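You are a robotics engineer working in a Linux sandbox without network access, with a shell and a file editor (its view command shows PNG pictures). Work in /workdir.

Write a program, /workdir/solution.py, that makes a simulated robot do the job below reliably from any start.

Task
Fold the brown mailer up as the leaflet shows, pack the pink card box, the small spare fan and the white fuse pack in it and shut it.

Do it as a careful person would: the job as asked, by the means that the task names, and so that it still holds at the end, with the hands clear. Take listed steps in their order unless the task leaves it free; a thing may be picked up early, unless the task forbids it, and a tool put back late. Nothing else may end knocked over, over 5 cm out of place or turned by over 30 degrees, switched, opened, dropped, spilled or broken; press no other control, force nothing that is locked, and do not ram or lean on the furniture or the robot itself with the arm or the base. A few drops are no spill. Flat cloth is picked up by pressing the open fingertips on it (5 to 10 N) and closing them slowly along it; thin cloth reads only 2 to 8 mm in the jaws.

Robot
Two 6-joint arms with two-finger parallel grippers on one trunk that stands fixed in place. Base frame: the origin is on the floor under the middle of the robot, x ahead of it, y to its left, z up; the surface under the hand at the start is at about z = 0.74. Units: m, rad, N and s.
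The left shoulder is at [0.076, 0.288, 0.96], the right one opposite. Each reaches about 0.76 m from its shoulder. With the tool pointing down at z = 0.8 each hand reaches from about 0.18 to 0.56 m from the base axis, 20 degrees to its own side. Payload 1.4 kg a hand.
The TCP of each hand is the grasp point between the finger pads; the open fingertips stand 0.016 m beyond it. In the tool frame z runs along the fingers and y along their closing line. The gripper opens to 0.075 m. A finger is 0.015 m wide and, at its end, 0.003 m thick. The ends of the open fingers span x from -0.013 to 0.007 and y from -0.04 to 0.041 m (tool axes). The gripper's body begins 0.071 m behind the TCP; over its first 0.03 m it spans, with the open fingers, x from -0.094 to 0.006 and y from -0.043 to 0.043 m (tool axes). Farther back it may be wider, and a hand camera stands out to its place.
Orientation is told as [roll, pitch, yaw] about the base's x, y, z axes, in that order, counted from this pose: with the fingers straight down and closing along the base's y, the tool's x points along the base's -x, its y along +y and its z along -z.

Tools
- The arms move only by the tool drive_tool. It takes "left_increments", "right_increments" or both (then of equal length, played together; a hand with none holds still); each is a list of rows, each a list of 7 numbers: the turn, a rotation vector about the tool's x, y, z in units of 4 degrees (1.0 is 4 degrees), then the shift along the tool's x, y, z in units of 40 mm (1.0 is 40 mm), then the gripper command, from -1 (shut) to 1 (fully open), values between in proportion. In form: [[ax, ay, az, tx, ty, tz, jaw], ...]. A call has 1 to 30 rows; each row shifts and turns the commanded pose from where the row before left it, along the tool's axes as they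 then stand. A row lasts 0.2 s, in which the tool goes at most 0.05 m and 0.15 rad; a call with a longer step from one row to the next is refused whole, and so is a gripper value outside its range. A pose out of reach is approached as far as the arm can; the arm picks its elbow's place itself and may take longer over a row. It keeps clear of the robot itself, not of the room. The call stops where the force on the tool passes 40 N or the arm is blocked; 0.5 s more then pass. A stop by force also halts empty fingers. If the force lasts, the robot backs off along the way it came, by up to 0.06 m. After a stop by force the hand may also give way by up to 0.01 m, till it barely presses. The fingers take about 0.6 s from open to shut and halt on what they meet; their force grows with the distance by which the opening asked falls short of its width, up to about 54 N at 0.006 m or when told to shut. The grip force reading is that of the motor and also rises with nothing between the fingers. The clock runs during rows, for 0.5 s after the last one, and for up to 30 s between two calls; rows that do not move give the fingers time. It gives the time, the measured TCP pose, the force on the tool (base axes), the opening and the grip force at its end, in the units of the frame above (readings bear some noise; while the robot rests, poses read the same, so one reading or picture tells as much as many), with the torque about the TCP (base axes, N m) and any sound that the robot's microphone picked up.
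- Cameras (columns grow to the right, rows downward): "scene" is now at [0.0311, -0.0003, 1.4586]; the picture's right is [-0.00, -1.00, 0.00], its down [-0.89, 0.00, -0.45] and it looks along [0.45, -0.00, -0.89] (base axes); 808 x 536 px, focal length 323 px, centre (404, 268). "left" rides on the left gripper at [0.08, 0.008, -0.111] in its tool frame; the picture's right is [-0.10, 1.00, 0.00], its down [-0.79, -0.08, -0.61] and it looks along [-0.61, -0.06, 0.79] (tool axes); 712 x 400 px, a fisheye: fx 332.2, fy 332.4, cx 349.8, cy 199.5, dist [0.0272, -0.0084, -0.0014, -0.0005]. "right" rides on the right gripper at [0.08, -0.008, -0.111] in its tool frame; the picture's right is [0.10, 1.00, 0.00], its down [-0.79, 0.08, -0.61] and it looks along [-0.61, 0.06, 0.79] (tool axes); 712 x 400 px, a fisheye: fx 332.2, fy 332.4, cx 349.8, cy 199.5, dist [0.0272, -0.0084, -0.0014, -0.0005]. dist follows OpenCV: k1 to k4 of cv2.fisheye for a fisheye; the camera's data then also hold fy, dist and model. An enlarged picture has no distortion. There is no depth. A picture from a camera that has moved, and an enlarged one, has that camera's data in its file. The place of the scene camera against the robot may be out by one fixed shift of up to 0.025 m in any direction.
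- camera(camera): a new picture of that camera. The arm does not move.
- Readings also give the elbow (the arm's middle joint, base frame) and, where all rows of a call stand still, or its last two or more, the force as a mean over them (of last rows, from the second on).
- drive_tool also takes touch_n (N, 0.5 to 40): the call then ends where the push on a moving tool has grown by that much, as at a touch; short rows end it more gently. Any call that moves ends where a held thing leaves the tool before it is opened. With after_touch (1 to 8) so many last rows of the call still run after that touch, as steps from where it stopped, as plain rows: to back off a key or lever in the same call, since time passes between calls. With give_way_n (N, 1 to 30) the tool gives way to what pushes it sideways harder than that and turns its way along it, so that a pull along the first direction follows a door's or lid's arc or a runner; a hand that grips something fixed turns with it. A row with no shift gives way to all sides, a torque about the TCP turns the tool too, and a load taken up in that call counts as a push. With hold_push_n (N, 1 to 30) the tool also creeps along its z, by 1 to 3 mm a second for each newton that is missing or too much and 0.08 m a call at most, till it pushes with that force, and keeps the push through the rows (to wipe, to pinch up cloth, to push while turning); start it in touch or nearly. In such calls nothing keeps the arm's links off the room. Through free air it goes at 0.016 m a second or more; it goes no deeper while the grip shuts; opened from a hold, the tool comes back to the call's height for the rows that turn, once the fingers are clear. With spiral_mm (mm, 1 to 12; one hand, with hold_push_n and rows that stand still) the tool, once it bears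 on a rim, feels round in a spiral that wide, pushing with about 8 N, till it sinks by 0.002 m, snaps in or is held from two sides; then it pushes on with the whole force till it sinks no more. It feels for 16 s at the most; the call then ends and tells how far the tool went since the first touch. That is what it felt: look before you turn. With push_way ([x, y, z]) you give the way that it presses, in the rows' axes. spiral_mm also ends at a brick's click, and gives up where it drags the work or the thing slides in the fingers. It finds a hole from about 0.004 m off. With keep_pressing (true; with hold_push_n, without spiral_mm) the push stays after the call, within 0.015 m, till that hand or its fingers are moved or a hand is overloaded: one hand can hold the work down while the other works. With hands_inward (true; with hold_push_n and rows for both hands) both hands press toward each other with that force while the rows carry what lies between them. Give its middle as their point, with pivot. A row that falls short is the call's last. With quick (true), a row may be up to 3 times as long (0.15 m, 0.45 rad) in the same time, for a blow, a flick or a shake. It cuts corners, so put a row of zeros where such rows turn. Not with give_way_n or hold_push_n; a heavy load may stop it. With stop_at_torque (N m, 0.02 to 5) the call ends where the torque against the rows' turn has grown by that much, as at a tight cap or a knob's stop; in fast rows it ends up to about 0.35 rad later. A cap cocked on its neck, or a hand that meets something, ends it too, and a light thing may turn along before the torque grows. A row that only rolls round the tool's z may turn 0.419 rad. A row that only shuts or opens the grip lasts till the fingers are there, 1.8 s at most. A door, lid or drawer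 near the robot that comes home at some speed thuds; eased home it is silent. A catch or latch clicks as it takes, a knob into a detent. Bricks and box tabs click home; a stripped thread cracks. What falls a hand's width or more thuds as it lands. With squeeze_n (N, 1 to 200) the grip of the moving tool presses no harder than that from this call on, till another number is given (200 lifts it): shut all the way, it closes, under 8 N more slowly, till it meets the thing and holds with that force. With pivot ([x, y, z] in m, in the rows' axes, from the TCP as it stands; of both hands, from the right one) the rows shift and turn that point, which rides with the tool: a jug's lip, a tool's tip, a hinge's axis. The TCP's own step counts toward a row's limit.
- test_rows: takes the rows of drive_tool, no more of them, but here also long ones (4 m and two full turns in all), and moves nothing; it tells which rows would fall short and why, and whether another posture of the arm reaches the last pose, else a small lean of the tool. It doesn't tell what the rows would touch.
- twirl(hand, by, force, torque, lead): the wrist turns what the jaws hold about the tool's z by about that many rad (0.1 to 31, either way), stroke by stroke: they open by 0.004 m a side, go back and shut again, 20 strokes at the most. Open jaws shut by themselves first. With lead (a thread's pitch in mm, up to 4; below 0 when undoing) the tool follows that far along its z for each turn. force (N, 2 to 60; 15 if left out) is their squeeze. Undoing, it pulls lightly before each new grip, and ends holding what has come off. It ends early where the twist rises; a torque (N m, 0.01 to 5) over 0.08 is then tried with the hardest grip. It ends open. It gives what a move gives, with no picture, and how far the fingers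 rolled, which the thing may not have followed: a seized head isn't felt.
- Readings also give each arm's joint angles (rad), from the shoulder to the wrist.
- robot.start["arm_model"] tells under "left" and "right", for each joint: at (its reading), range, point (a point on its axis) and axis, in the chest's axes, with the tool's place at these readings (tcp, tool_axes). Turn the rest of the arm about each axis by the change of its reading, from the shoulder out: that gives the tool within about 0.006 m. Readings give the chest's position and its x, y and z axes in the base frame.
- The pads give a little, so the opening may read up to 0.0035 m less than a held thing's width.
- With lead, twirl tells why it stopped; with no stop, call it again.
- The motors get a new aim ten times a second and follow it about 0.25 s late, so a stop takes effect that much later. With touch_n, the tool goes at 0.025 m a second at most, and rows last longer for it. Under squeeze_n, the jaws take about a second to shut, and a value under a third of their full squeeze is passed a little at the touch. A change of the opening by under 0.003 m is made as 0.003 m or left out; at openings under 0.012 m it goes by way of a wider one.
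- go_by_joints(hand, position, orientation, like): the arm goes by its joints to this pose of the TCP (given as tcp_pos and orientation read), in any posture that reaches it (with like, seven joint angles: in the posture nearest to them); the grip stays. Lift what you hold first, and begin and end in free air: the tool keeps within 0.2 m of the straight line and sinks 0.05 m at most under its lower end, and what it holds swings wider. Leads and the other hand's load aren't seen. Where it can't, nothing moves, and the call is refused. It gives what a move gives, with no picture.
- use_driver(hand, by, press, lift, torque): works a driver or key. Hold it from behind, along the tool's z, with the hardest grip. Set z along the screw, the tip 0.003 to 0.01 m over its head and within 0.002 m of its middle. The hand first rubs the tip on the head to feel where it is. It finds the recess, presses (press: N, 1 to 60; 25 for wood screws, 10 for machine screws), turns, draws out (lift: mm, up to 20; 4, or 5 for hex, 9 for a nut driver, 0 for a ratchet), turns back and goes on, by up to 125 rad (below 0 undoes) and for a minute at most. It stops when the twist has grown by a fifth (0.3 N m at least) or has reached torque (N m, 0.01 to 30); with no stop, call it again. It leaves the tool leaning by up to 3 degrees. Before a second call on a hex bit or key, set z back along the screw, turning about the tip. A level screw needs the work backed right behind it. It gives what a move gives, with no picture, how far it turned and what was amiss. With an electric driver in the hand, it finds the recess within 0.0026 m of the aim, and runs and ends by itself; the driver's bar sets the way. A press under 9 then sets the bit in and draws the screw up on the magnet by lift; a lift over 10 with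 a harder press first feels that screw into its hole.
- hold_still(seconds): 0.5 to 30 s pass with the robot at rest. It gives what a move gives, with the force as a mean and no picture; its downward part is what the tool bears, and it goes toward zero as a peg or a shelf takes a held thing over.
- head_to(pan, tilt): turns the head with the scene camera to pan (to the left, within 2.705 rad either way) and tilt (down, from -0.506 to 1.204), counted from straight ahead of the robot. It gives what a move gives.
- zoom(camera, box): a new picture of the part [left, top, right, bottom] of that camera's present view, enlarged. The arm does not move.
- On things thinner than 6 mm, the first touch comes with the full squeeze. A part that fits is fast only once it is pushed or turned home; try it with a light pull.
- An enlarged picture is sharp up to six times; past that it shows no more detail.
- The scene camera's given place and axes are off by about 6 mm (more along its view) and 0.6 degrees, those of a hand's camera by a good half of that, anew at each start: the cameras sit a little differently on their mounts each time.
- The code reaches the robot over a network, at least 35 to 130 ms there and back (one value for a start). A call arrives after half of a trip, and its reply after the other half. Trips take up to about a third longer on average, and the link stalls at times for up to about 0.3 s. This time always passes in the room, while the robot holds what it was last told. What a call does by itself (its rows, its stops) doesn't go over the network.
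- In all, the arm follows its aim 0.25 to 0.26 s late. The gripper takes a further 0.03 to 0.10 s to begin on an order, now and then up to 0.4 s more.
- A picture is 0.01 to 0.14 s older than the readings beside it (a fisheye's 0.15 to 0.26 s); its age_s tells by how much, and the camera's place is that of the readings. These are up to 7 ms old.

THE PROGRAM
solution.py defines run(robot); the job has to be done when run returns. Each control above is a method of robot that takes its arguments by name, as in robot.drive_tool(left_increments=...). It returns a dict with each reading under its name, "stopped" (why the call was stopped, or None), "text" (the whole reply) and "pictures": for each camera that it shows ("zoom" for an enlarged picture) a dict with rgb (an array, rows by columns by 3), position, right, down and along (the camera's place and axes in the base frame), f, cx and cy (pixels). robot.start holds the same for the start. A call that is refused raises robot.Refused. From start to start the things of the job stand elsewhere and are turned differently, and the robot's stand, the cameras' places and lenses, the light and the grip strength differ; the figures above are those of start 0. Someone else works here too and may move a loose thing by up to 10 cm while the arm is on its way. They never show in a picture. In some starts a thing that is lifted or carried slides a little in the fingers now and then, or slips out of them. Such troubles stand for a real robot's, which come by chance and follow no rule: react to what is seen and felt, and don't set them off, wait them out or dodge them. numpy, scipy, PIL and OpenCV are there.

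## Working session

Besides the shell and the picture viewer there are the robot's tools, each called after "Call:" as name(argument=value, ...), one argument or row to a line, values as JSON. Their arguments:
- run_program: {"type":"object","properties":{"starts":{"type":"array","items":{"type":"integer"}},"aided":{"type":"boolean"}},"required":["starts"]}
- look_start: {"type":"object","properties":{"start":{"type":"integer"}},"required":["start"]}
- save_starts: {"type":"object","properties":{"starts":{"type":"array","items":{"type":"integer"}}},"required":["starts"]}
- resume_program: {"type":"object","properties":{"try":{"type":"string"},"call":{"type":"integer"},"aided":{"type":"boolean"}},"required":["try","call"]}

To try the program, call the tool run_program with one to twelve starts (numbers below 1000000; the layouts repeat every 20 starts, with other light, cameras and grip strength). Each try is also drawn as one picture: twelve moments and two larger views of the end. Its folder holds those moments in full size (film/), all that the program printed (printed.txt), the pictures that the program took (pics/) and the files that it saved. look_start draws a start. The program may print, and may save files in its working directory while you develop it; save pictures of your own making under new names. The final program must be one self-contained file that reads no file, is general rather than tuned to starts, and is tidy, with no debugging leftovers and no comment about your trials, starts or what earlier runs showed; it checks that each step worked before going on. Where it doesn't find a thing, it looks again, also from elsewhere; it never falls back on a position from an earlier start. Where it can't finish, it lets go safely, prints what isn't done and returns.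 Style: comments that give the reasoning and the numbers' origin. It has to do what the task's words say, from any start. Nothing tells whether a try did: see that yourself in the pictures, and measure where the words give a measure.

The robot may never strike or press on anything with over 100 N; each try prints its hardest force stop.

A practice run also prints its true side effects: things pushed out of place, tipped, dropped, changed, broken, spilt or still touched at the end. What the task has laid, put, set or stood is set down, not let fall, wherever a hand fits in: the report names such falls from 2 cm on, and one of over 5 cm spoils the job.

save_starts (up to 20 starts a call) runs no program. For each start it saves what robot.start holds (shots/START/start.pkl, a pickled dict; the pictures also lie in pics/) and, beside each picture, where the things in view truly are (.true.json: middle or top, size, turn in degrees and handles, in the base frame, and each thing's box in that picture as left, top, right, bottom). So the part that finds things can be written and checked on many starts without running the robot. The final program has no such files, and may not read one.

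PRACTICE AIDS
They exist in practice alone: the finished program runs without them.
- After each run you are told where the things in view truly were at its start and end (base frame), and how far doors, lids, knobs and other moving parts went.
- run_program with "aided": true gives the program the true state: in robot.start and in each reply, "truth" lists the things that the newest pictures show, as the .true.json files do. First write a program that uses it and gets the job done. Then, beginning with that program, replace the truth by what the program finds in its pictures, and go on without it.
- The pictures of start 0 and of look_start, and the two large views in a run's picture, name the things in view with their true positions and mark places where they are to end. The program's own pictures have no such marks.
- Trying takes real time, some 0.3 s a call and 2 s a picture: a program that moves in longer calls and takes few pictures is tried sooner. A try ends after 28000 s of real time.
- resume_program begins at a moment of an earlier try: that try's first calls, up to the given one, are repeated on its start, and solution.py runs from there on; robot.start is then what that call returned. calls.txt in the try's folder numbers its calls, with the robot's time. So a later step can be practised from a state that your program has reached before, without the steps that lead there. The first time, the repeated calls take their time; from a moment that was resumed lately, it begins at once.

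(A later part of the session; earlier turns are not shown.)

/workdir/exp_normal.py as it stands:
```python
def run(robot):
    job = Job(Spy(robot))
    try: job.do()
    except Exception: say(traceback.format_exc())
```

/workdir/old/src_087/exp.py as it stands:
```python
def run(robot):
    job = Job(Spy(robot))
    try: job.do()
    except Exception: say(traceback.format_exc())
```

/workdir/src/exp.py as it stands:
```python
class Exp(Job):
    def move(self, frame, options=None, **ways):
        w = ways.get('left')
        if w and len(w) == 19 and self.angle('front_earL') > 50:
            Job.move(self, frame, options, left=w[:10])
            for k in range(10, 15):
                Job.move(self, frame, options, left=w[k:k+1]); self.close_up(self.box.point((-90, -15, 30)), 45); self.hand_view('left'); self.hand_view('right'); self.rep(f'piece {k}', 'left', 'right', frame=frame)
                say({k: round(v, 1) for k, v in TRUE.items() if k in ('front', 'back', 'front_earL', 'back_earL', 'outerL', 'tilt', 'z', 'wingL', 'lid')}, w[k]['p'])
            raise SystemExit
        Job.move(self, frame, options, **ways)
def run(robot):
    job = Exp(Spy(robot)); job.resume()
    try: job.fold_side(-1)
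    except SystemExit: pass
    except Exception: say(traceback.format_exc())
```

View /workdir/pics/a.png

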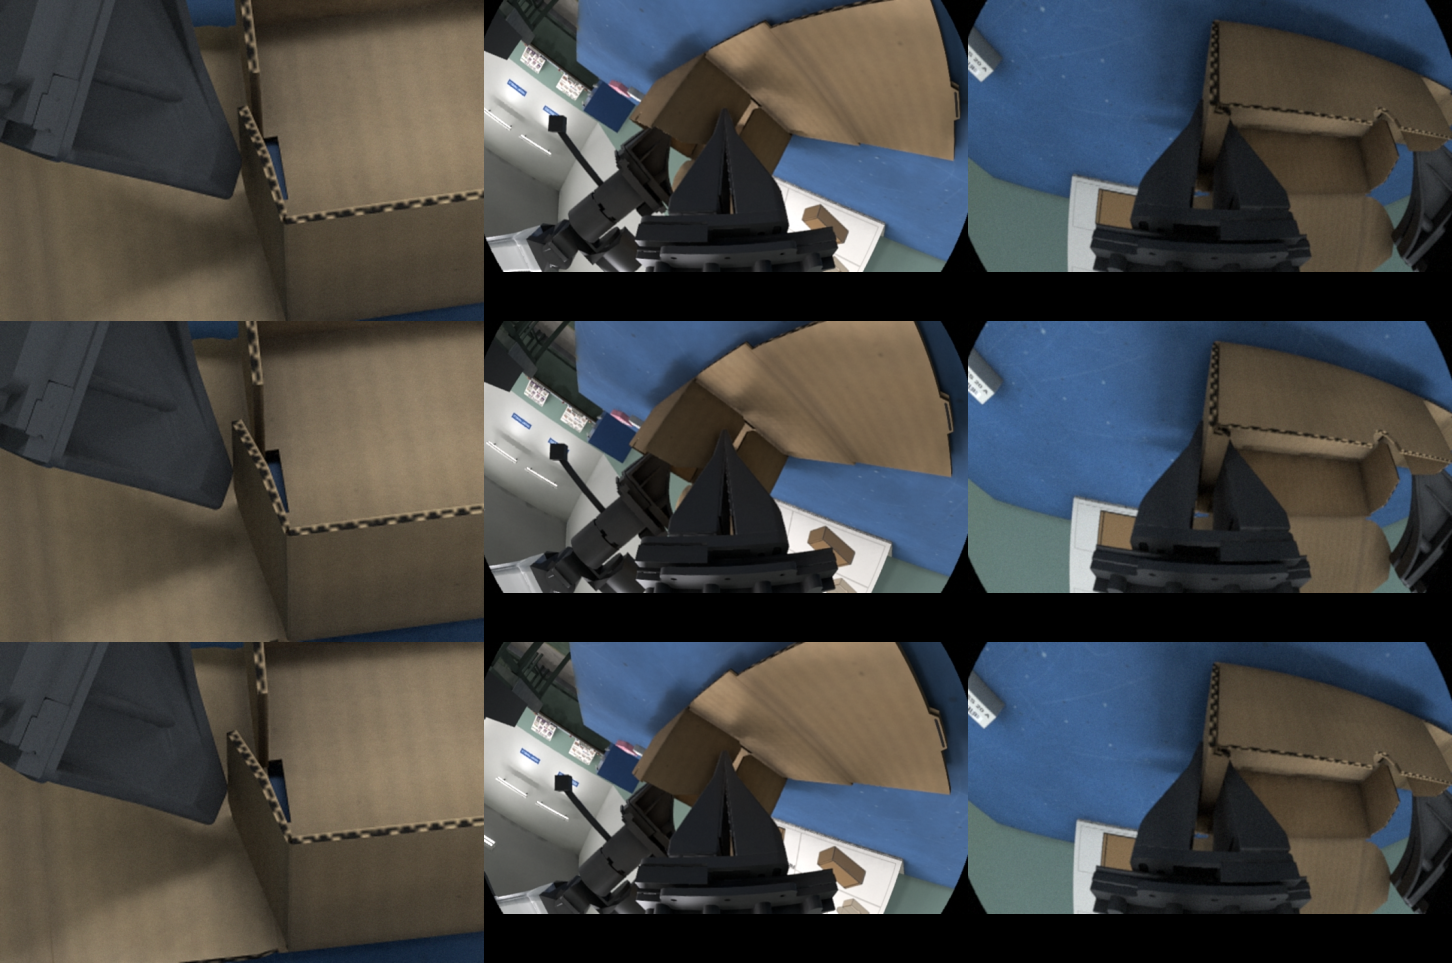

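```bash
cd /workdir; ls; cp exp_normal.py src/exp.py; wc -l src/*.py; cat src/p7_fold.py
```

```text
__pycache__
build.py
cal.pkl
cal2.py
cal3.pkl
cal3.py
cal4.py
cal5.py
calfix.py
cams.pkl
chk.py
chk0.py
d1.py
d2.py
d_.py
dev.py
e_.py
ed.py
ex0.py
exp.py
exp_close.py
exp_normal.py
final_.py
geo.py
kin.py
last.sh
lay.pkl
lg.sh
lib1.py
mk.sh
model.py
mont.py
motion.py
o1.txt
o2.txt
o3.txt
off.py
old
opt.py
pack.py
pics
plan0.py
runs
s1.py
s2.py
s3.py
s4.py
s5.py
see.py
shots
sim.py
solution.py
src
start0
steps.py
t1.py
t10.py
t11.py
t12.py
t13.py
t14.py
t2.py
t3.py
t4.py
t5.py
t6.py
t7.py
t8.py
t9.py
t_.py
v1
vdev.py
vis0.py
    67 src/dev.py
     4 src/exp.py
   190 src/p1_kin.py
   179 src/p2_model.py
   266 src/p3_see.py
   286 src/p4_motion.py
   203 src/p5_cell.py
   199 src/p6_slide.py
   543 src/p7_fold.py
   189 src/p8_pack.py
    63 src/p9_job.py
  2189 total
# ----------------------------------------------------------------------------------------- folding
# Unless s says otherwise, the left hand holds the mailer and the right one works on it. The tools'
# orientations were chosen so that the hands, with their cameras, clear the card and each other.

class Hold:
    """A hand's pinch on the wall whose foot is at 'foot', in the mailer's frame mirrored by s."""
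    HEIGHT = 31

    def __init__(self, wall, hand, s, foot, R, tipped):
        self.wall, self.hand, self.s, self.foot, self.R = wall, hand, s, vec(*foot, 0), R
        self.tipped = tipped  # the pose that raises the flat side flap at the far end off the table
        self.outward = 2*(wall == 'front')  # past upright, the front wall would be in the way of an inner wall

    def pose(self, lift=0, outward=0, sideways=0):
        """outward leans the front wall away from the lid; sideways turns the whole mailer about v."""
        return dict(p=self.foot + rx(outward) @ (self.HEIGHT*UP) + lift*UP, R=ry(sideways) @ rx(outward) @ self.R)


def worker(s):
    return 'right' if s > 0 else 'left'


def end(s):
    return 'R' if s > 0 else 'L'


def front_hold(s=1, u=-55):
    return Hold('front', worker(-s), s, (u, -51.5), leaning(180, 22), (40, 25, -12))


def tray_hold(s=1):
    """Once the side walls stand, the hand has to keep farther from the corner."""
    return front_hold(s, -46)


def side_tool(lean, pitch=22):
    """Jaws across the right wall, with the camera toward the front."""
    return ry(lean) @ rx(pitch) @ axes(-UP, x=(0, -1, 0))


def side_hold():
    return Hold('side', 'right', 1, (85, 0), side_tool(0), (12, 0, 13))


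def side_angles(s, outer, top, inner):
    return {'outer' + end(s): outer, 'top' + end(s): top, 'inner' + end(s): inner}


def on_inner_wall(outer, rolled, r=37):
    """A fingertip on the right inner wall, r from its crease. Of the two creases that roll, the top's gives first."""
    top = min(0.85*rolled, 85)
    return panel('innerR', **side_angles(1, outer, top, rolled - top)).point((158.1 + r, 0, -2.9))


def raising(outer, force=1):
    """The upper finger under the straight side flap."""
    return dict(p=on_inner_wall(outer, 0), R=side_tool(60), f=1, F=force*vec(-sind(outer), 0, cosd(outer)), step=8)


def backed_off(way, distance):
    return dict(way, p=way['p'] - distance*way['R'][:, 2])


def behind(frame, point, R):
    """Closed fingertips, 12.6 by 6 mm, against the outer face of a panel at that point of it."""
    out = -frame.R[:, 2]
    return dict(p=frame.point((*point, 0)) + out*(6.3*abs(out @ R[:, 0]) + 3*abs(out @ R[:, 1]) + CARD/2), R=R)


def across(frame, point, slant):
    """Jaws on both faces of a panel, coming from its right side and slanted toward its far end."""
    return dict(p=frame.point((*point, 0)),
                R=frame.R @ axes((-cosd(slant), -sind(slant), 0), x=(sind(slant), -cosd(slant), 0)))


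def lid_tool(y):
    """Jaws that close along y, a direction across the lid's creases, with the hand 32 to the right."""
    return axes(cosd(32)*np.cross((1, 0, 0), y) - (sind(32), 0, 0), y=y)


def leaning_at(share, first, last):
    return leaning(*np.add(first, np.clip(share, 0, 1)*np.subtract(last, first)))


class Folder(Slider):
    def __init__(self, robot):
        super().__init__(robot)
        self.hold = None

    def pinch(self, hand, frame, grip, gap, widths, what, options=None):
        """Closes the jaws on card. One layer reads about 2 mm, and empty jaws 0."""
        self.move(frame, options, **{hand: [dict(grip, gap=gap, step=10), dict(gap=-5, n=6)]})
        self.rep('pinched ' + what, hand)  #D
        if not widths[0] < self.arms[hand].opening < widths[1]:
            raise Trouble(f'the jaws did not close on the {what}')

    def release(self, hand, gap=45):
        """Lets go, draws the fingers back and parks the arm."""
        arm = self.arms[hand]
        if self.hold and self.hold.hand == hand:
            self.hold = None
        self.move(WORLD, dict(squeeze_n=200), **{hand: [dict(F=NO_FORCE), dict(gap=gap, n=5)]})
        for by in (-70*arm.goal[1][:, 2], 40*UP - 40*arm.goal[1][:, 2], 70*UP, -35*arm.goal[1][:, 2]):
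            if min(arm.spare(*step[:2]) for step in arm.plan([dict(by=by)], WORLD)) > 0.02:
                self.move(WORLD, **{hand: [dict(by=by, step=14)]})
                break
        self.park(hand)

    def take(self, hold):
        """Pinches a wall. A hand that holds the front wall keeps the mailer still till the other has the side."""
        if self.hold and (self.hold.wall, self.hold.hand) == (hold.wall, hold.hand):
            return
        if self.hold and (hold.wall == 'front' or self.hold.hand == hold.hand):
            self.release(self.hold.hand)
        self.look()
        gap, widths = (45, (0.8, 5)) if hold.wall == 'front' else (36, (4, 14))
        self.travel(hold.hand, self.box.mirrored(hold.s), dict(backed_off(hold.pose(), 70), gap=gap))
        self.confirm()
        self.pinch(hold.hand, self.box.mirrored(hold.s), hold.pose(), gap, widths, 'wall', dict(squeeze_n=200))
        before, self.hold = self.hold, hold
        if before:
            self.release(before.hand)

    def held_box(self):
        """Where the holding hand feels the mailer to be."""
        hold, arm = self.hold, self.arms[self.hold.hand]
        tip, normal = arm.tip(), arm.actual()[1][:, 1]
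        up = UP - normal*normal[2]
        yaw = bearing_of(normal) - bearing_of(hold.s*hold.R[:, 1]*(hold.s, 1, 1))
        foot = tip - up*(tip[2] - TABLE - CARD/2)/up[2]
        return on_table(*(foot - rz(yaw) @ (hold.foot*(hold.s, 1, 1)))[:2], yaw)

    def move_holder(self, *ways):
        self.move(self.held_box().mirrored(self.hold.s), **{self.hold.hand: ways})
        if self.arms[self.hold.hand].opening < 0.8:
            raise Trouble('the wall has slipped out of the jaws')

    def press_down(self, outward=3):
        """12 N on the wall keep the mailer from sliding or tipping under the other hand's work."""
        self.move_holder(dict(self.hold.pose(0, outward), step=6), dict(F=-12*UP))

    def carry(self, goal, lift=6, outward=0):
        """Takes the held mailer to a pose, just clear of the table, and sees whether it is there."""
        hold, to = self.hold, on_table(*goal).mirrored(self.hold.s)
        for _ in range(3):
            self.move_holder(dict(hold.pose(lift, outward), F=NO_FORCE, step=7),
                             dict(hold.pose(lift, outward), frame=to, step=12), dict(hold.pose(), frame=to, step=5))
            self.expect(self.held_box())
            self.rep('carried', hold.hand); say('   held', flat_pose(self.box))  #D
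            self.look(back=4, lid=6)
            # The wall may have slid along in the jaws.
            along = int(hold.wall == 'side')
            hold.foot[along] = self.box.mirrored(hold.s).local(self.arms[hold.hand].tip())[along]
            if self.distance_to(goal) < 15:
                return
        raise Trouble('the mailer does not follow the hand')

    def sweep(self, hand, frame, at, stops, force, most, extra=lambda a: NO_FORCE):
        """Follows the arc at(angle) from stop to stop. How hard to push along it is learnt from the lag."""
        def way(a):
            d = at(a + 0.5)['p'] - at(a - 0.5)['p']
            return d/np.linalg.norm(d)

        for a0, a1 in zip(stops, stops[1:]):
            self.move(frame, **{hand: [dict(at(a), F=force*way(a) + extra(a), step=8)
                                       for a in np.linspace(a0, a1, max(2, int(abs(a1 - a0)/4)) + 1)[1:]]})
            self.rep(f'sweep {a1:.0f} f{force:.1f}', hand, frame=frame, f=at(a1).get('f', 0))  #D
            force = np.clip(force + 0.8*self.arms[hand].shortfall(frame.R @ way(a1)), 0, most)

    def fold_front(self):
        """With the front wall over the table's edge, one finger gets under it and lays it over."""
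        arm = self.arms['right']

        def finger(v, z, pitch):
            return dict(p=vec(50, v, z), R=axes((-0.4, sind(pitch), -cosd(pitch)), x=(1, 0, 0)), f=1, gap=75, step=5)

        def has_room(x):
            return all(arm.cabinet_room(arm.plan([dict(way, n=1)], on_table(x + 112, 0, -87))[-1]) > 6 for way in dive)

        def is_there():
            x, y, _ = self.box.point((50, -115, 0))
            return least < x < most and abs(y + 50) < 45 and abs(flat_pose(self.box)[2] + 87) < 6

        # The wall has to overhang by 10 to 50 mm; before a near table the cabinet leaves the hand less room than that.
        dive, most = [finger(-122, -5, 10), finger(-115, -13, 13.5), finger(-111, -13, 15)], self.table.edge - 10
        least = next(filter(has_room, np.arange(most - 40, most - 8)), most - 8)
        say('   window', least, most)  #D
        self.slide_blank(vec((least + most)/2 + 112, 0, -87), is_there)
        self.travel('left', self.box, dict(p=(-55, 55, 50), R=axes((0.95, 0, -1), y=(0, 1, 0)), gap=75))
        self.travel('right', self.box, finger(-118, 40, 10))
        self.confirm()
        self.expect(front=85, otherwise=[dict(front=45)])
        box = self.box

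        def at(a):
            # The wall's edge first rides on the finger's flat side, and from 73 on the tip pushes its face.
            v, z = (-46 - 62.5*cosd(a), -14 + 62.5*sind(a)) if a < 73 else (-51.5 - 48*cosd(a), 48*sind(a))
            return dict(p=vec(50, v, z), step=4, f=1)

        self.move(box, left=[dict(p=(-55, 55, 10)), dict(p=(-55, 55, 2), step=3), dict(F=-20*UP)])
        self.move(box, right=[dict(finger(-122, 15, 10), step=8), *dive[:-1], dict(dive[-1], F=(0, 4, 0)),
                              *[dict(at(a), F=(0, 3, 3*cosd(a))) for a in range(5, 76, 5)]])
        self.rep('front 75', 'right', f=1)  #D
        # At about 136 its ears come down on the side flaps.
        self.sweep('right', box, at, (75, 85, 96, 108, 120, 132, 143), 3.5, 7)
        self.rep('front top', 'right', f=1)  #D
        self.wait(10)
        self.move(box, right=[*[dict(at(a), F=NO_FORCE) for a in range(136, 60, -8)], dict(p=(50, -100, 100))])
        self.move(box, left=[dict(F=NO_FORCE), dict(by=(-30, 0, 100))])
        self.park()
        self.look()
        self.rep('front')  #D
        if self.angle('front') < 70:
            raise Trouble('the front wall does not stay up')

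    def crease_back(self):
        """Breaks the back crease: the right hand holds the back wall flat while the left one lifts the base.

        A fresh crease is stiffer than a broken one, so a pull on the lid would bend the lid's crease instead.
        """
        self.take(front_hold())
        self.carry(vec(np.clip(self.table.edge + 50, 370, 400), -15, -106), 25, 15)
        self.travel('right', self.box, dict(p=(70, 76, 50), R=leaning(45, 32, 70), gap=0))
        self.move(self.box, right=[dict(p=(50, 76, 12)), dict(p=(50, 76, 4), step=3), dict(F=-9*UP)])
        self.expect(back=24)
        held = self.held_box()

        def at(a, force=0):
            # The front wall hardly turns: its crease gives way as the base rises.
            return dict(self.hold.pose(0, -a/8), F=force*vec(0, sind(a), cosd(a)), step=8,
                        frame=held.nudged(np.r_[held.R @ (0, 103*(1 - cosd(a)), 103*sind(a)), 0, 0, 0]))

        self.move(held, left=[at(a, 1.5) for a in np.linspace(0, 64, 13)[1:]])
        self.rep('base up', 'left')  #D
        self.wait(6)
        self.move(held, left=[at(a) for a in np.linspace(64, 30, 7)[1:]])
        self.move(self.box, right=[dict(F=NO_FORCE), dict(by=(30, 0, 45)), dict(by=(110, -10, 30))])
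        self.park('right')
        self.move(held, left=[at(a) for a in range(25, -1, -5)])
        self.expect(self.held_box())
        self.look(lid=5)
        if self.angle('back') < 14:
            raise Trouble('the back crease did not break')

    def fold_back(self):
        """The right hand pinches the lid and lays the back wall over with it, then stands both upright."""
        self.take(front_hold())
        self.carry(vec(np.clip(self.table.edge + 60, 395, 425), 20, -131), 25, 15)
        self.press_down(22)  # the front wall leans out of the lid's way
        self.mailer['front'] = 68
        self.look(back=6, lid=6)
        box, first = self.box, self.angle('back')

        def grip(back, lid):
            return across(panel('lid', back=back, lid=lid), (60, 180), 40)

        def at(back):
            return grip(back, np.interp(back, (25, 60, 95, 160), (0, -5, -8, -62)))

        def toward_crease(back):
            return -np.interp(back, (25, 55), (0, 4))*vec(0, cosd(back), sind(back))

        self.travel('right', box, dict(backed_off(grip(first, self.angle('lid')), 70), gap=70))
        self.pinch('right', box, grip(first, self.angle('lid')), 70, (0.8, 5), 'lid')
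        # From 136 on the ears press on the side flaps and are bent backward.
        self.expect(front=87, back=85, lid=-15, back_earR=-20, back_earL=-20,
                    otherwise=[dict(back=55, lid=-5, back_earR=0, back_earL=0)])
        stops = [first] + [a for a in (45, 62, 80, 98, 110, 122, 134, 145, 153, 160, 160, 160) if a > first + 8]
        self.sweep('right', box, at, stops, 1, 14, toward_crease)
        self.wait(25)
        self.rep('held', 'right')  #D
        # Folding has bent the lid backward; a moment on the other side of straight takes most of that out.
        self.move(box, right=[dict(grip(back, lid), F=NO_FORCE, step=8)
                              for back, lid in ((145, -52), (130, -40), (115, -25), (100, -5), (90, 8))])
        self.wait(4)
        self.move(box, right=[dict(grip(90, -12), step=8)])
        self.release('right')
        self.press_down(0)
        self.look()
        if self.angle('back') < 72:
            raise Trouble('the back wall does not stay up')

    def fold_ear(self, s, ear):
        """Closed fingers push an ear round to 156, and it springs back to 90."""
        hand, box, back = worker(s), self.box.mirrored(s), ear == 'back_ear'
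        leans = ((6, 60, 60), (-36, 60, 88)) if back else ((-25, 48, 75), (16, 50, 25))

        def at(a, force=0):
            frame = panel(ear + 'R', front=85, back=self.angle('back'), **{ear + 'R': a})
            return dict(behind(frame, (120, 76.5 if back else -76.5), leaning_at(a/160, *leans)),
                        F=force*frame.R[:, 2], step=6)

        # The back ear may stand up to 35 behind the wall's plane, its tip 28 mm; the fingers come in behind that.
        first = dict(at(-30), p=vec(112, 100, 26)) if back else at(-18)
        name = ear + end(s)
        self.travel(hand, box, dict(backed_off(first, 60), gap=0))
        self.expect(**{name: 88})
        self.move(box, **{hand: [dict(first, step=20), *[at(a, 1) for a in np.linspace(-12, 157, 18)]]})
        self.rep(name + ' top', hand, frame=box)  #D
        self.wait(5)
        self.move(box, **{hand: [*[at(a) for a in np.linspace(147, 60, 8)], dict(by=30*UP - 70*at(60)['R'][:, 2])]})
        self.park(hand)
        self.look(back=5, lid=6)
        if self.angle(name) < 55:
            raise Trouble('an ear does not stay folded')

    def raise_flap(self, s):
        """Tips the mailer so that a finger gets under the flat side flap, and breaks the flap's first crease."""
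        hand, box, hold = worker(s), self.box.mirrored(s), self.hold
        under = on_inner_wall(20, 0)
        self.travel(hand, box, dict(p=under + (70, 0, 25), R=side_tool(60), gap=0, f=1))
        held = self.held_box().mirrored(hold.s)
        self.move(held, **{hold.hand: [dict(hold.pose(*hold.tipped), F=NO_FORCE, step=8)]})
        self.move(box, **{hand: [dict(p=under + (40, 0, 0), f=1), dict(p=under, step=10)]})
        self.move(held, **{hold.hand: [dict(hold.pose(0, hold.outward), step=6), dict(F=-12*UP)]})
        self.expect(**side_angles(s, 45, 0, 0))
        self.move(box, **{hand: [*[raising(a) for a in range(25, 86, 5)], *[raising(a, 0) for a in (70, 55, 40, 30)],
                                 dict(by=(70, 0, 0)), dict(by=(20, 0, 80))]})
        self.park(hand)
        self.look(back=5, lid=6)
        self.rep('flap')  #D
        if self.angle('outer' + end(s)) < 30:
            raise Trouble('the side flap does not stay up')

    def nudge_back_wall(self, then):
        """A side locks only while the back wall stands at 85 or more, or else the ear is in the way of its top.

        Till the first side holds it, the wall sags to about 80. A push on the wing sets it up for some 20 s.
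        """
        def at(back):
            wing = panel('wingR', back=back, lid=self.angle('lid') + 4)
            return dict(behind(wing, (119, 170), side_tool(60, 0)), gap=0, f=0, step=10)

        first = at(self.angle('back') - 12)
        self.travel('right', self.box, backed_off(first, 45))
        self.move(self.box, right=[first, at(98)])
        self.rep('nudged', 'right')  #D
        self.mailer['back'] = 89
        self.move(self.box, right=[dict(backed_off(at(96), 60), step=30), *then])

    def roll_side(self, s):
        """One finger holds the outer wall upright while the other rolls the inner wall over the ears and down."""
        hand, box = worker(s), self.box.mirrored(s)
        outer, rolled = self.angle('outer' + end(s)), self.angle('top' + end(s)) + self.angle('inner' + end(s))

        def rolling(a):
            tip = on_inner_wall(90, a, np.interp(a, (110, 160), (37, 54)))
            u, _, z = tip - (92, 0, np.interp(a, (110, 160), (31, 12)))  # from the finger on the outer wall
            return dict(p=tip, R=side_tool(np.clip(np.degrees(np.arctan2(z, -u)), 0, 60)), f=1, F=(-1, 0, -1.5),
                        gap=min(np.hypot(u, z) - 3, 70), step=6)

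        if rolled < 45:
            ways = [dict(raising(a), gap=np.interp(a, (45, 90), (0, 70))) for a in np.linspace(outer - 10, 90, 11)]
        else:
            # A flap that has sprung open again is curled, so the lower finger has to stand it up.
            ways = [dict(p=panel('outerR', outerR=a).point((119, 0, -2.9)), R=side_tool(60), f=-1, gap=75,
                         F=2*vec(-sind(a), 0, cosd(a)), step=6) for a in np.linspace(outer - 10, 90, 11)]
        before = dict(ways[0], p=ways[0]['p'] + (70, 0, 15), F=NO_FORCE, step=30)
        ways = [before, dict(ways[0], F=NO_FORCE, step=20), *ways[1:]]
        if s > 0:
            self.nudge_back_wall([dict(before, p=before['p']*(1, 1, 0) + 130*UP), before])
        else:
            self.travel(hand, box, before)
        self.expect(**side_angles(s, 89, 81, 99), otherwise=[side_angles(s, 52, 41, 64)])
        self.move(box, **{hand: ways[1:]})
        self.rep('side up')  #D
        for first, last in ((10, 90), (100, 160)):
            if last > rolled:
                self.move(box, **{hand: [rolling(a) for a in range(first, last + 1, 10) if a > rolled - 25]})
                self.rep(f'roll {last}')  #D
        self.move(box, **{hand: [dict(p=(91, 0, 12), R=side_tool(0), gap=26, f=-1, F=-2.5*UP, step=4)]})
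        self.seat_tab(hand, box)

    def clicked(self):
        return any('click' in sound for sound in self.sounds)

    def seat_tab(self, hand, box):
        """Pinches the double wall low down and lets the fingers drag it downward, so that its tab enters the slot."""
        # It takes up to 28 N to bring the walls together (9.6 mm).
        self.move(box, dict(squeeze_n=36), **{hand: [dict(p=(85, 0, 17), gap=-5, f=0, F=NO_FORCE, n=9)]})
        self.rep(f'squeeze {NOW["grip"]}', hand, frame=box)  #D
        shut = self.arms[hand].opening
        # The outer finger slides only in a light grip, and a grip eases only when the jaws let go for a moment.
        # Asking for 0.6 mm less than the walls' thickness then gives about 11 N.
        self.move(box, **{hand: [dict(gap=14, n=4)]})
        self.move(box, **{hand: [dict(gap=shut - 0.6, n=5)]})
        self.rep(f'light {NOW["grip"]}', hand, frame=box)  #D
        # Under a steady push the pads creep along the card. At about 30 N the arm would count as blocked.
        for force, rows in ((12, 5), (16, 3), (20, 3), (21, 15), (22, 15), (23, 25)):
            if not self.clicked():
                self.move(box, **{hand: [dict(F=-force*UP, n=rows)]})
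                self.rep(f'drag {force} {NOW["grip"]}', hand, frame=box)  #D
        self.move(box, **{hand: [dict(F=NO_FORCE), dict(gap=26, n=4), dict(p=(85, -15, 90))]})
        self.park(hand)
        self.look(back=4, lid=6)

    def seat_again(self, s):
        """For a double wall that stands although its tab has not clicked."""
        hand, above = worker(s), dict(p=(85, -15, 95), R=side_tool(0), gap=30, f=0)
        if s > 0:
            self.nudge_back_wall([dict(above, p=(140, -15, 125), step=30), above])
        else:
            self.travel(hand, self.box.mirrored(s), above)
        self.move(self.box.mirrored(s), **{hand: [dict(p=(85, 0, 15), step=10)]})
        self.expect(otherwise=[side_angles(s, 52, 41, 64)])
        self.seat_tab(hand, self.box.mirrored(s))

    def fold_side(self, s):
        """Ears first, then the wall. For the left side, the finished right wall serves as the handle."""
        self.take(front_hold() if s > 0 else side_hold())
        self.carry(*((vec(465, 40, -100), 25, 15) if s > 0 else (vec(460, -60, -81), 12)))
        self.press_down(self.hold.outward)
        for ear in ('back_ear', 'front_ear'):
            if self.angle(ear + end(s)) < 55:
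                self.fold_ear(s, ear)
        self.mark('ears' + end(s))  #D
        self.sounds.clear()
        if self.angle('outer' + end(s)) < 30:
            self.raise_flap(s)
        self.mark('flap' + end(s))  #D
        if self.angle('outer' + end(s)) < 80:
            self.roll_side(s)
        if self.angle('outer' + end(s)) > 80 and not self.clicked():
            self.seat_again(s)
        if self.angle('outer' + end(s)) < 80 or not self.clicked():
            raise Trouble('the side wall did not click into its slot')

    def fold_wing(self, s):
        """Closed fingers push a wing round to 156. The lid gives way to them, and they allow for that."""
        self.take(tray_hold(s))
        self.carry(vec(455, 10*s, -90 - 18*s))
        self.press_down(0)
        hand, box, lid, name = worker(s), self.box.mirrored(s), self.angle('lid'), 'wing' + end(s)

        def at(a):
            frame = panel('wingR', back=89, lid=np.interp(a, (0, 15, 70, 130), (lid, -3, -3, -20)), wingR=a)
            return dict(behind(frame, (119, 164.4), leaning_at(a/160, (-6, 74, 88), (-46, 50, -5))), step=6)

        self.travel(hand, box, dict(backed_off(at(-30), 60), gap=0))
        self.expect(**{name: 90}, otherwise=[{name: 50}])
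        self.move(box, **{hand: [at(-30), at(0)]})
        self.sweep(hand, box, at, (0, 30, 60, 90, 120, 140, 156), 1.5, 4)
        self.wait(5)
        self.move(box, **{hand: [*[dict(at(a), F=NO_FORCE) for a in np.linspace(146, 60, 8)],
                                 dict(by=20*UP - 70*at(60)['R'][:, 2])]})
        self.park(hand)
        self.look(lid=8)
        if self.angle(name) < 78:
            raise Trouble('a wing does not stay folded')

    def crease_tuck(self):
        """Pinches the tuck and folds it to 124, from where it springs back to 68; then tilts the lid forward."""
        self.take(tray_hold(-1))
        self.carry(vec(462, 0, -136))
        self.release('right')
        self.look(lid=6, tuck=10)
        box = self.box

        def at(lid, tuck, force=NO_FORCE):
            return dict(across(panel('tuck', back=89, lid=lid, tuck=tuck), (26, 234.1), 60), F=force, step=8)

        # The wrist cannot follow a lid that leans far back; the closing jaws then straighten the tuck.
        lid, tuck = self.angle('lid'), self.angle('tuck')
        first = dict(at(lid, tuck), R=at(max(lid + tuck, -10), 0)['R'])
        self.travel('right', box, dict(backed_off(first, 48), gap=60))
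        self.confirm()
        self.pinch('right', box, first, 60, (0.8, 5), 'tuck', dict(squeeze_n=200))
        self.expect(lid=12, tuck=68, otherwise=[dict(lid=-20, tuck=40)])
        # The push downward keeps the box in its place.
        for a0, a1 in ((8, 33), (40, 90), (96, 124)):
            self.move(box, right=[at(np.interp(a, (50, 124), (-18, -34)), a,
                                     (0, np.interp(a, (0, 20, 124), (0, -0.5, -1.5)), -5))
                                  for a in np.linspace(a0, a1, 6)])
            self.rep(f'tuck {a1}')  #D
        self.wait(5)
        self.move(box, right=[at(lid, tuck, (0, -1, -3.5))
                              for lid, tuck in ((-25, 105), (-10, 85), (0, 70), (15, 60), (25, 55), (36, 50))])
        self.rep('lid preset')  #D
        self.wait(3)
        self.move(box, right=[at(12, 66)])
        self.release('right', 40)
        self.look()
        if self.angle('tuck') < 55:
            raise Trouble('the tuck does not stay bent')

    def lower_lid(self):
        """The jaws straddle the ridge between lid and tuck. One finger brings the lid down to 68 while the other
        bends the tuck in, so that it passes behind the front wall.
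        """
        def straddle(lid, tuck, on_lid=0, on_tuck=0):
            angles = dict(back=90.5, lid=lid, tuck=tuck)
            a = panel('lid', **angles).point((15, 180, -CARD/2))
            b = panel('tuck', **angles).point((15, 255, -CARD/2))
            y = (b - a)/np.linalg.norm(b - a)
            inward = np.cross((1, 0, 0), y)
            return dict(p=b + 1.5*y - 6.3*sind(32)*inward, R=lid_tool(y), f=1, gap=np.linalg.norm(b - a) - 1, step=6,
                        F=-on_lid*vec(0, cosd(lid), sind(lid)) - on_tuck*vec(0, cosd(lid + tuck), sind(lid + tuck)))

        lid, tuck = self.angle('lid'), self.angle('tuck')
        first = dict(straddle(lid, tuck), R=straddle(max(lid, 10), tuck)['R'])
        first['gap'] += 4
        self.travel('right', self.box, dict(first, p=first['p'] + 36*vec(0, cosd(lid + 36), sind(lid + 36))))
        self.confirm()
        self.expect(lid=53, tuck=70)
        box, offset = self.box, np.zeros(3)
        self.move(box, right=[first])
        # Lid, tuck and the forces on them, which just make their creases give. Each stage makes up for the last's lag.
        for stage in ([(min(lid + 8, 28), tuck, 0.6, 0.2), (28, tuck, 1.2, 0.3), (38, tuck + 3, 1.3, 0.3)],
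                      [(39, 85, 0.8, 1), (40, 95, 0.9, 1.4)], [(41, 106, 1.1, 1.8), (42, 116, 1.4, 2.1)],
                      [(47, 116, 1.5, 2), (52, 116, 1.5, 2)], [(56, 116, 1.5, 2), (60, 116, 1.5, 2)],
                      [(64, 115, 1.5, 2), (68, 113, 1.5, 1.8)]):
            # A lid that is already lower than that needs no force to stay there.
            ways = [straddle(max(to, lid), bent, on_lid*(to > lid), on_tuck) for to, bent, on_lid, on_tuck in stage]
            self.move(box, right=[dict(way, p=way['p'] + offset) for way in ways])
            offset = np.clip(offset + 0.8*(ways[-1]['p'] - box.local(self.arms['right'].tip(1))), -10, 10)
            self.rep(f'lid {np.array(stage[-1][:2])} {np.round(offset)}')  #D

    def shut_lid(self):
        """Once the tuck is behind the front wall, one finger presses the lid home; the tuck's spring keeps it there."""
        def press(lid, line, gap, force):
            return dict(p=panel('lid', back=90.5, lid=lid).point((15, 182, -CARD/2 - 3)) - 4*UP, f=-1, gap=gap, step=5,
                        R=lid_tool(vec(0, -sind(line), cosd(line))), F=-force*vec(0, cosd(lid), sind(lid)))

        self.look()
        if self.angle('lid') < 66:
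            self.lower_lid()
            self.move(self.box, right=[press(71, 116, 42, 2), press(77, 102, 52, 2.5)])
        else:
            self.travel('right', self.box, press(50, 92, 58, 0))
        self.move(self.box, right=[press(83, 92, 58, 2.5), press(88, 85, 58, 3), press(91, 85, 58, 6)])
        self.rep('pressed', 'right', f=-1)  #D
        # The shut lid's top is 65 mm high, and 13 mm higher when a wing stands on one of the things.
        home = self.box.local(self.arms['right'].tip(-1))[2] < 70
        # Had the tuck come down outside the front wall, the lid would spring back to 53.
        self.expect(lid=90, tuck=90, otherwise=[dict(lid=53, tuck=70)])
        self.wait(10)
        self.move(self.box, right=[dict(F=NO_FORCE), dict(by=(20, 0, 70), step=10)])
        self.park()
        self.look()
        if self.angle('lid') < 81 or not home:
            raise Trouble('the lid does not stay shut')
```

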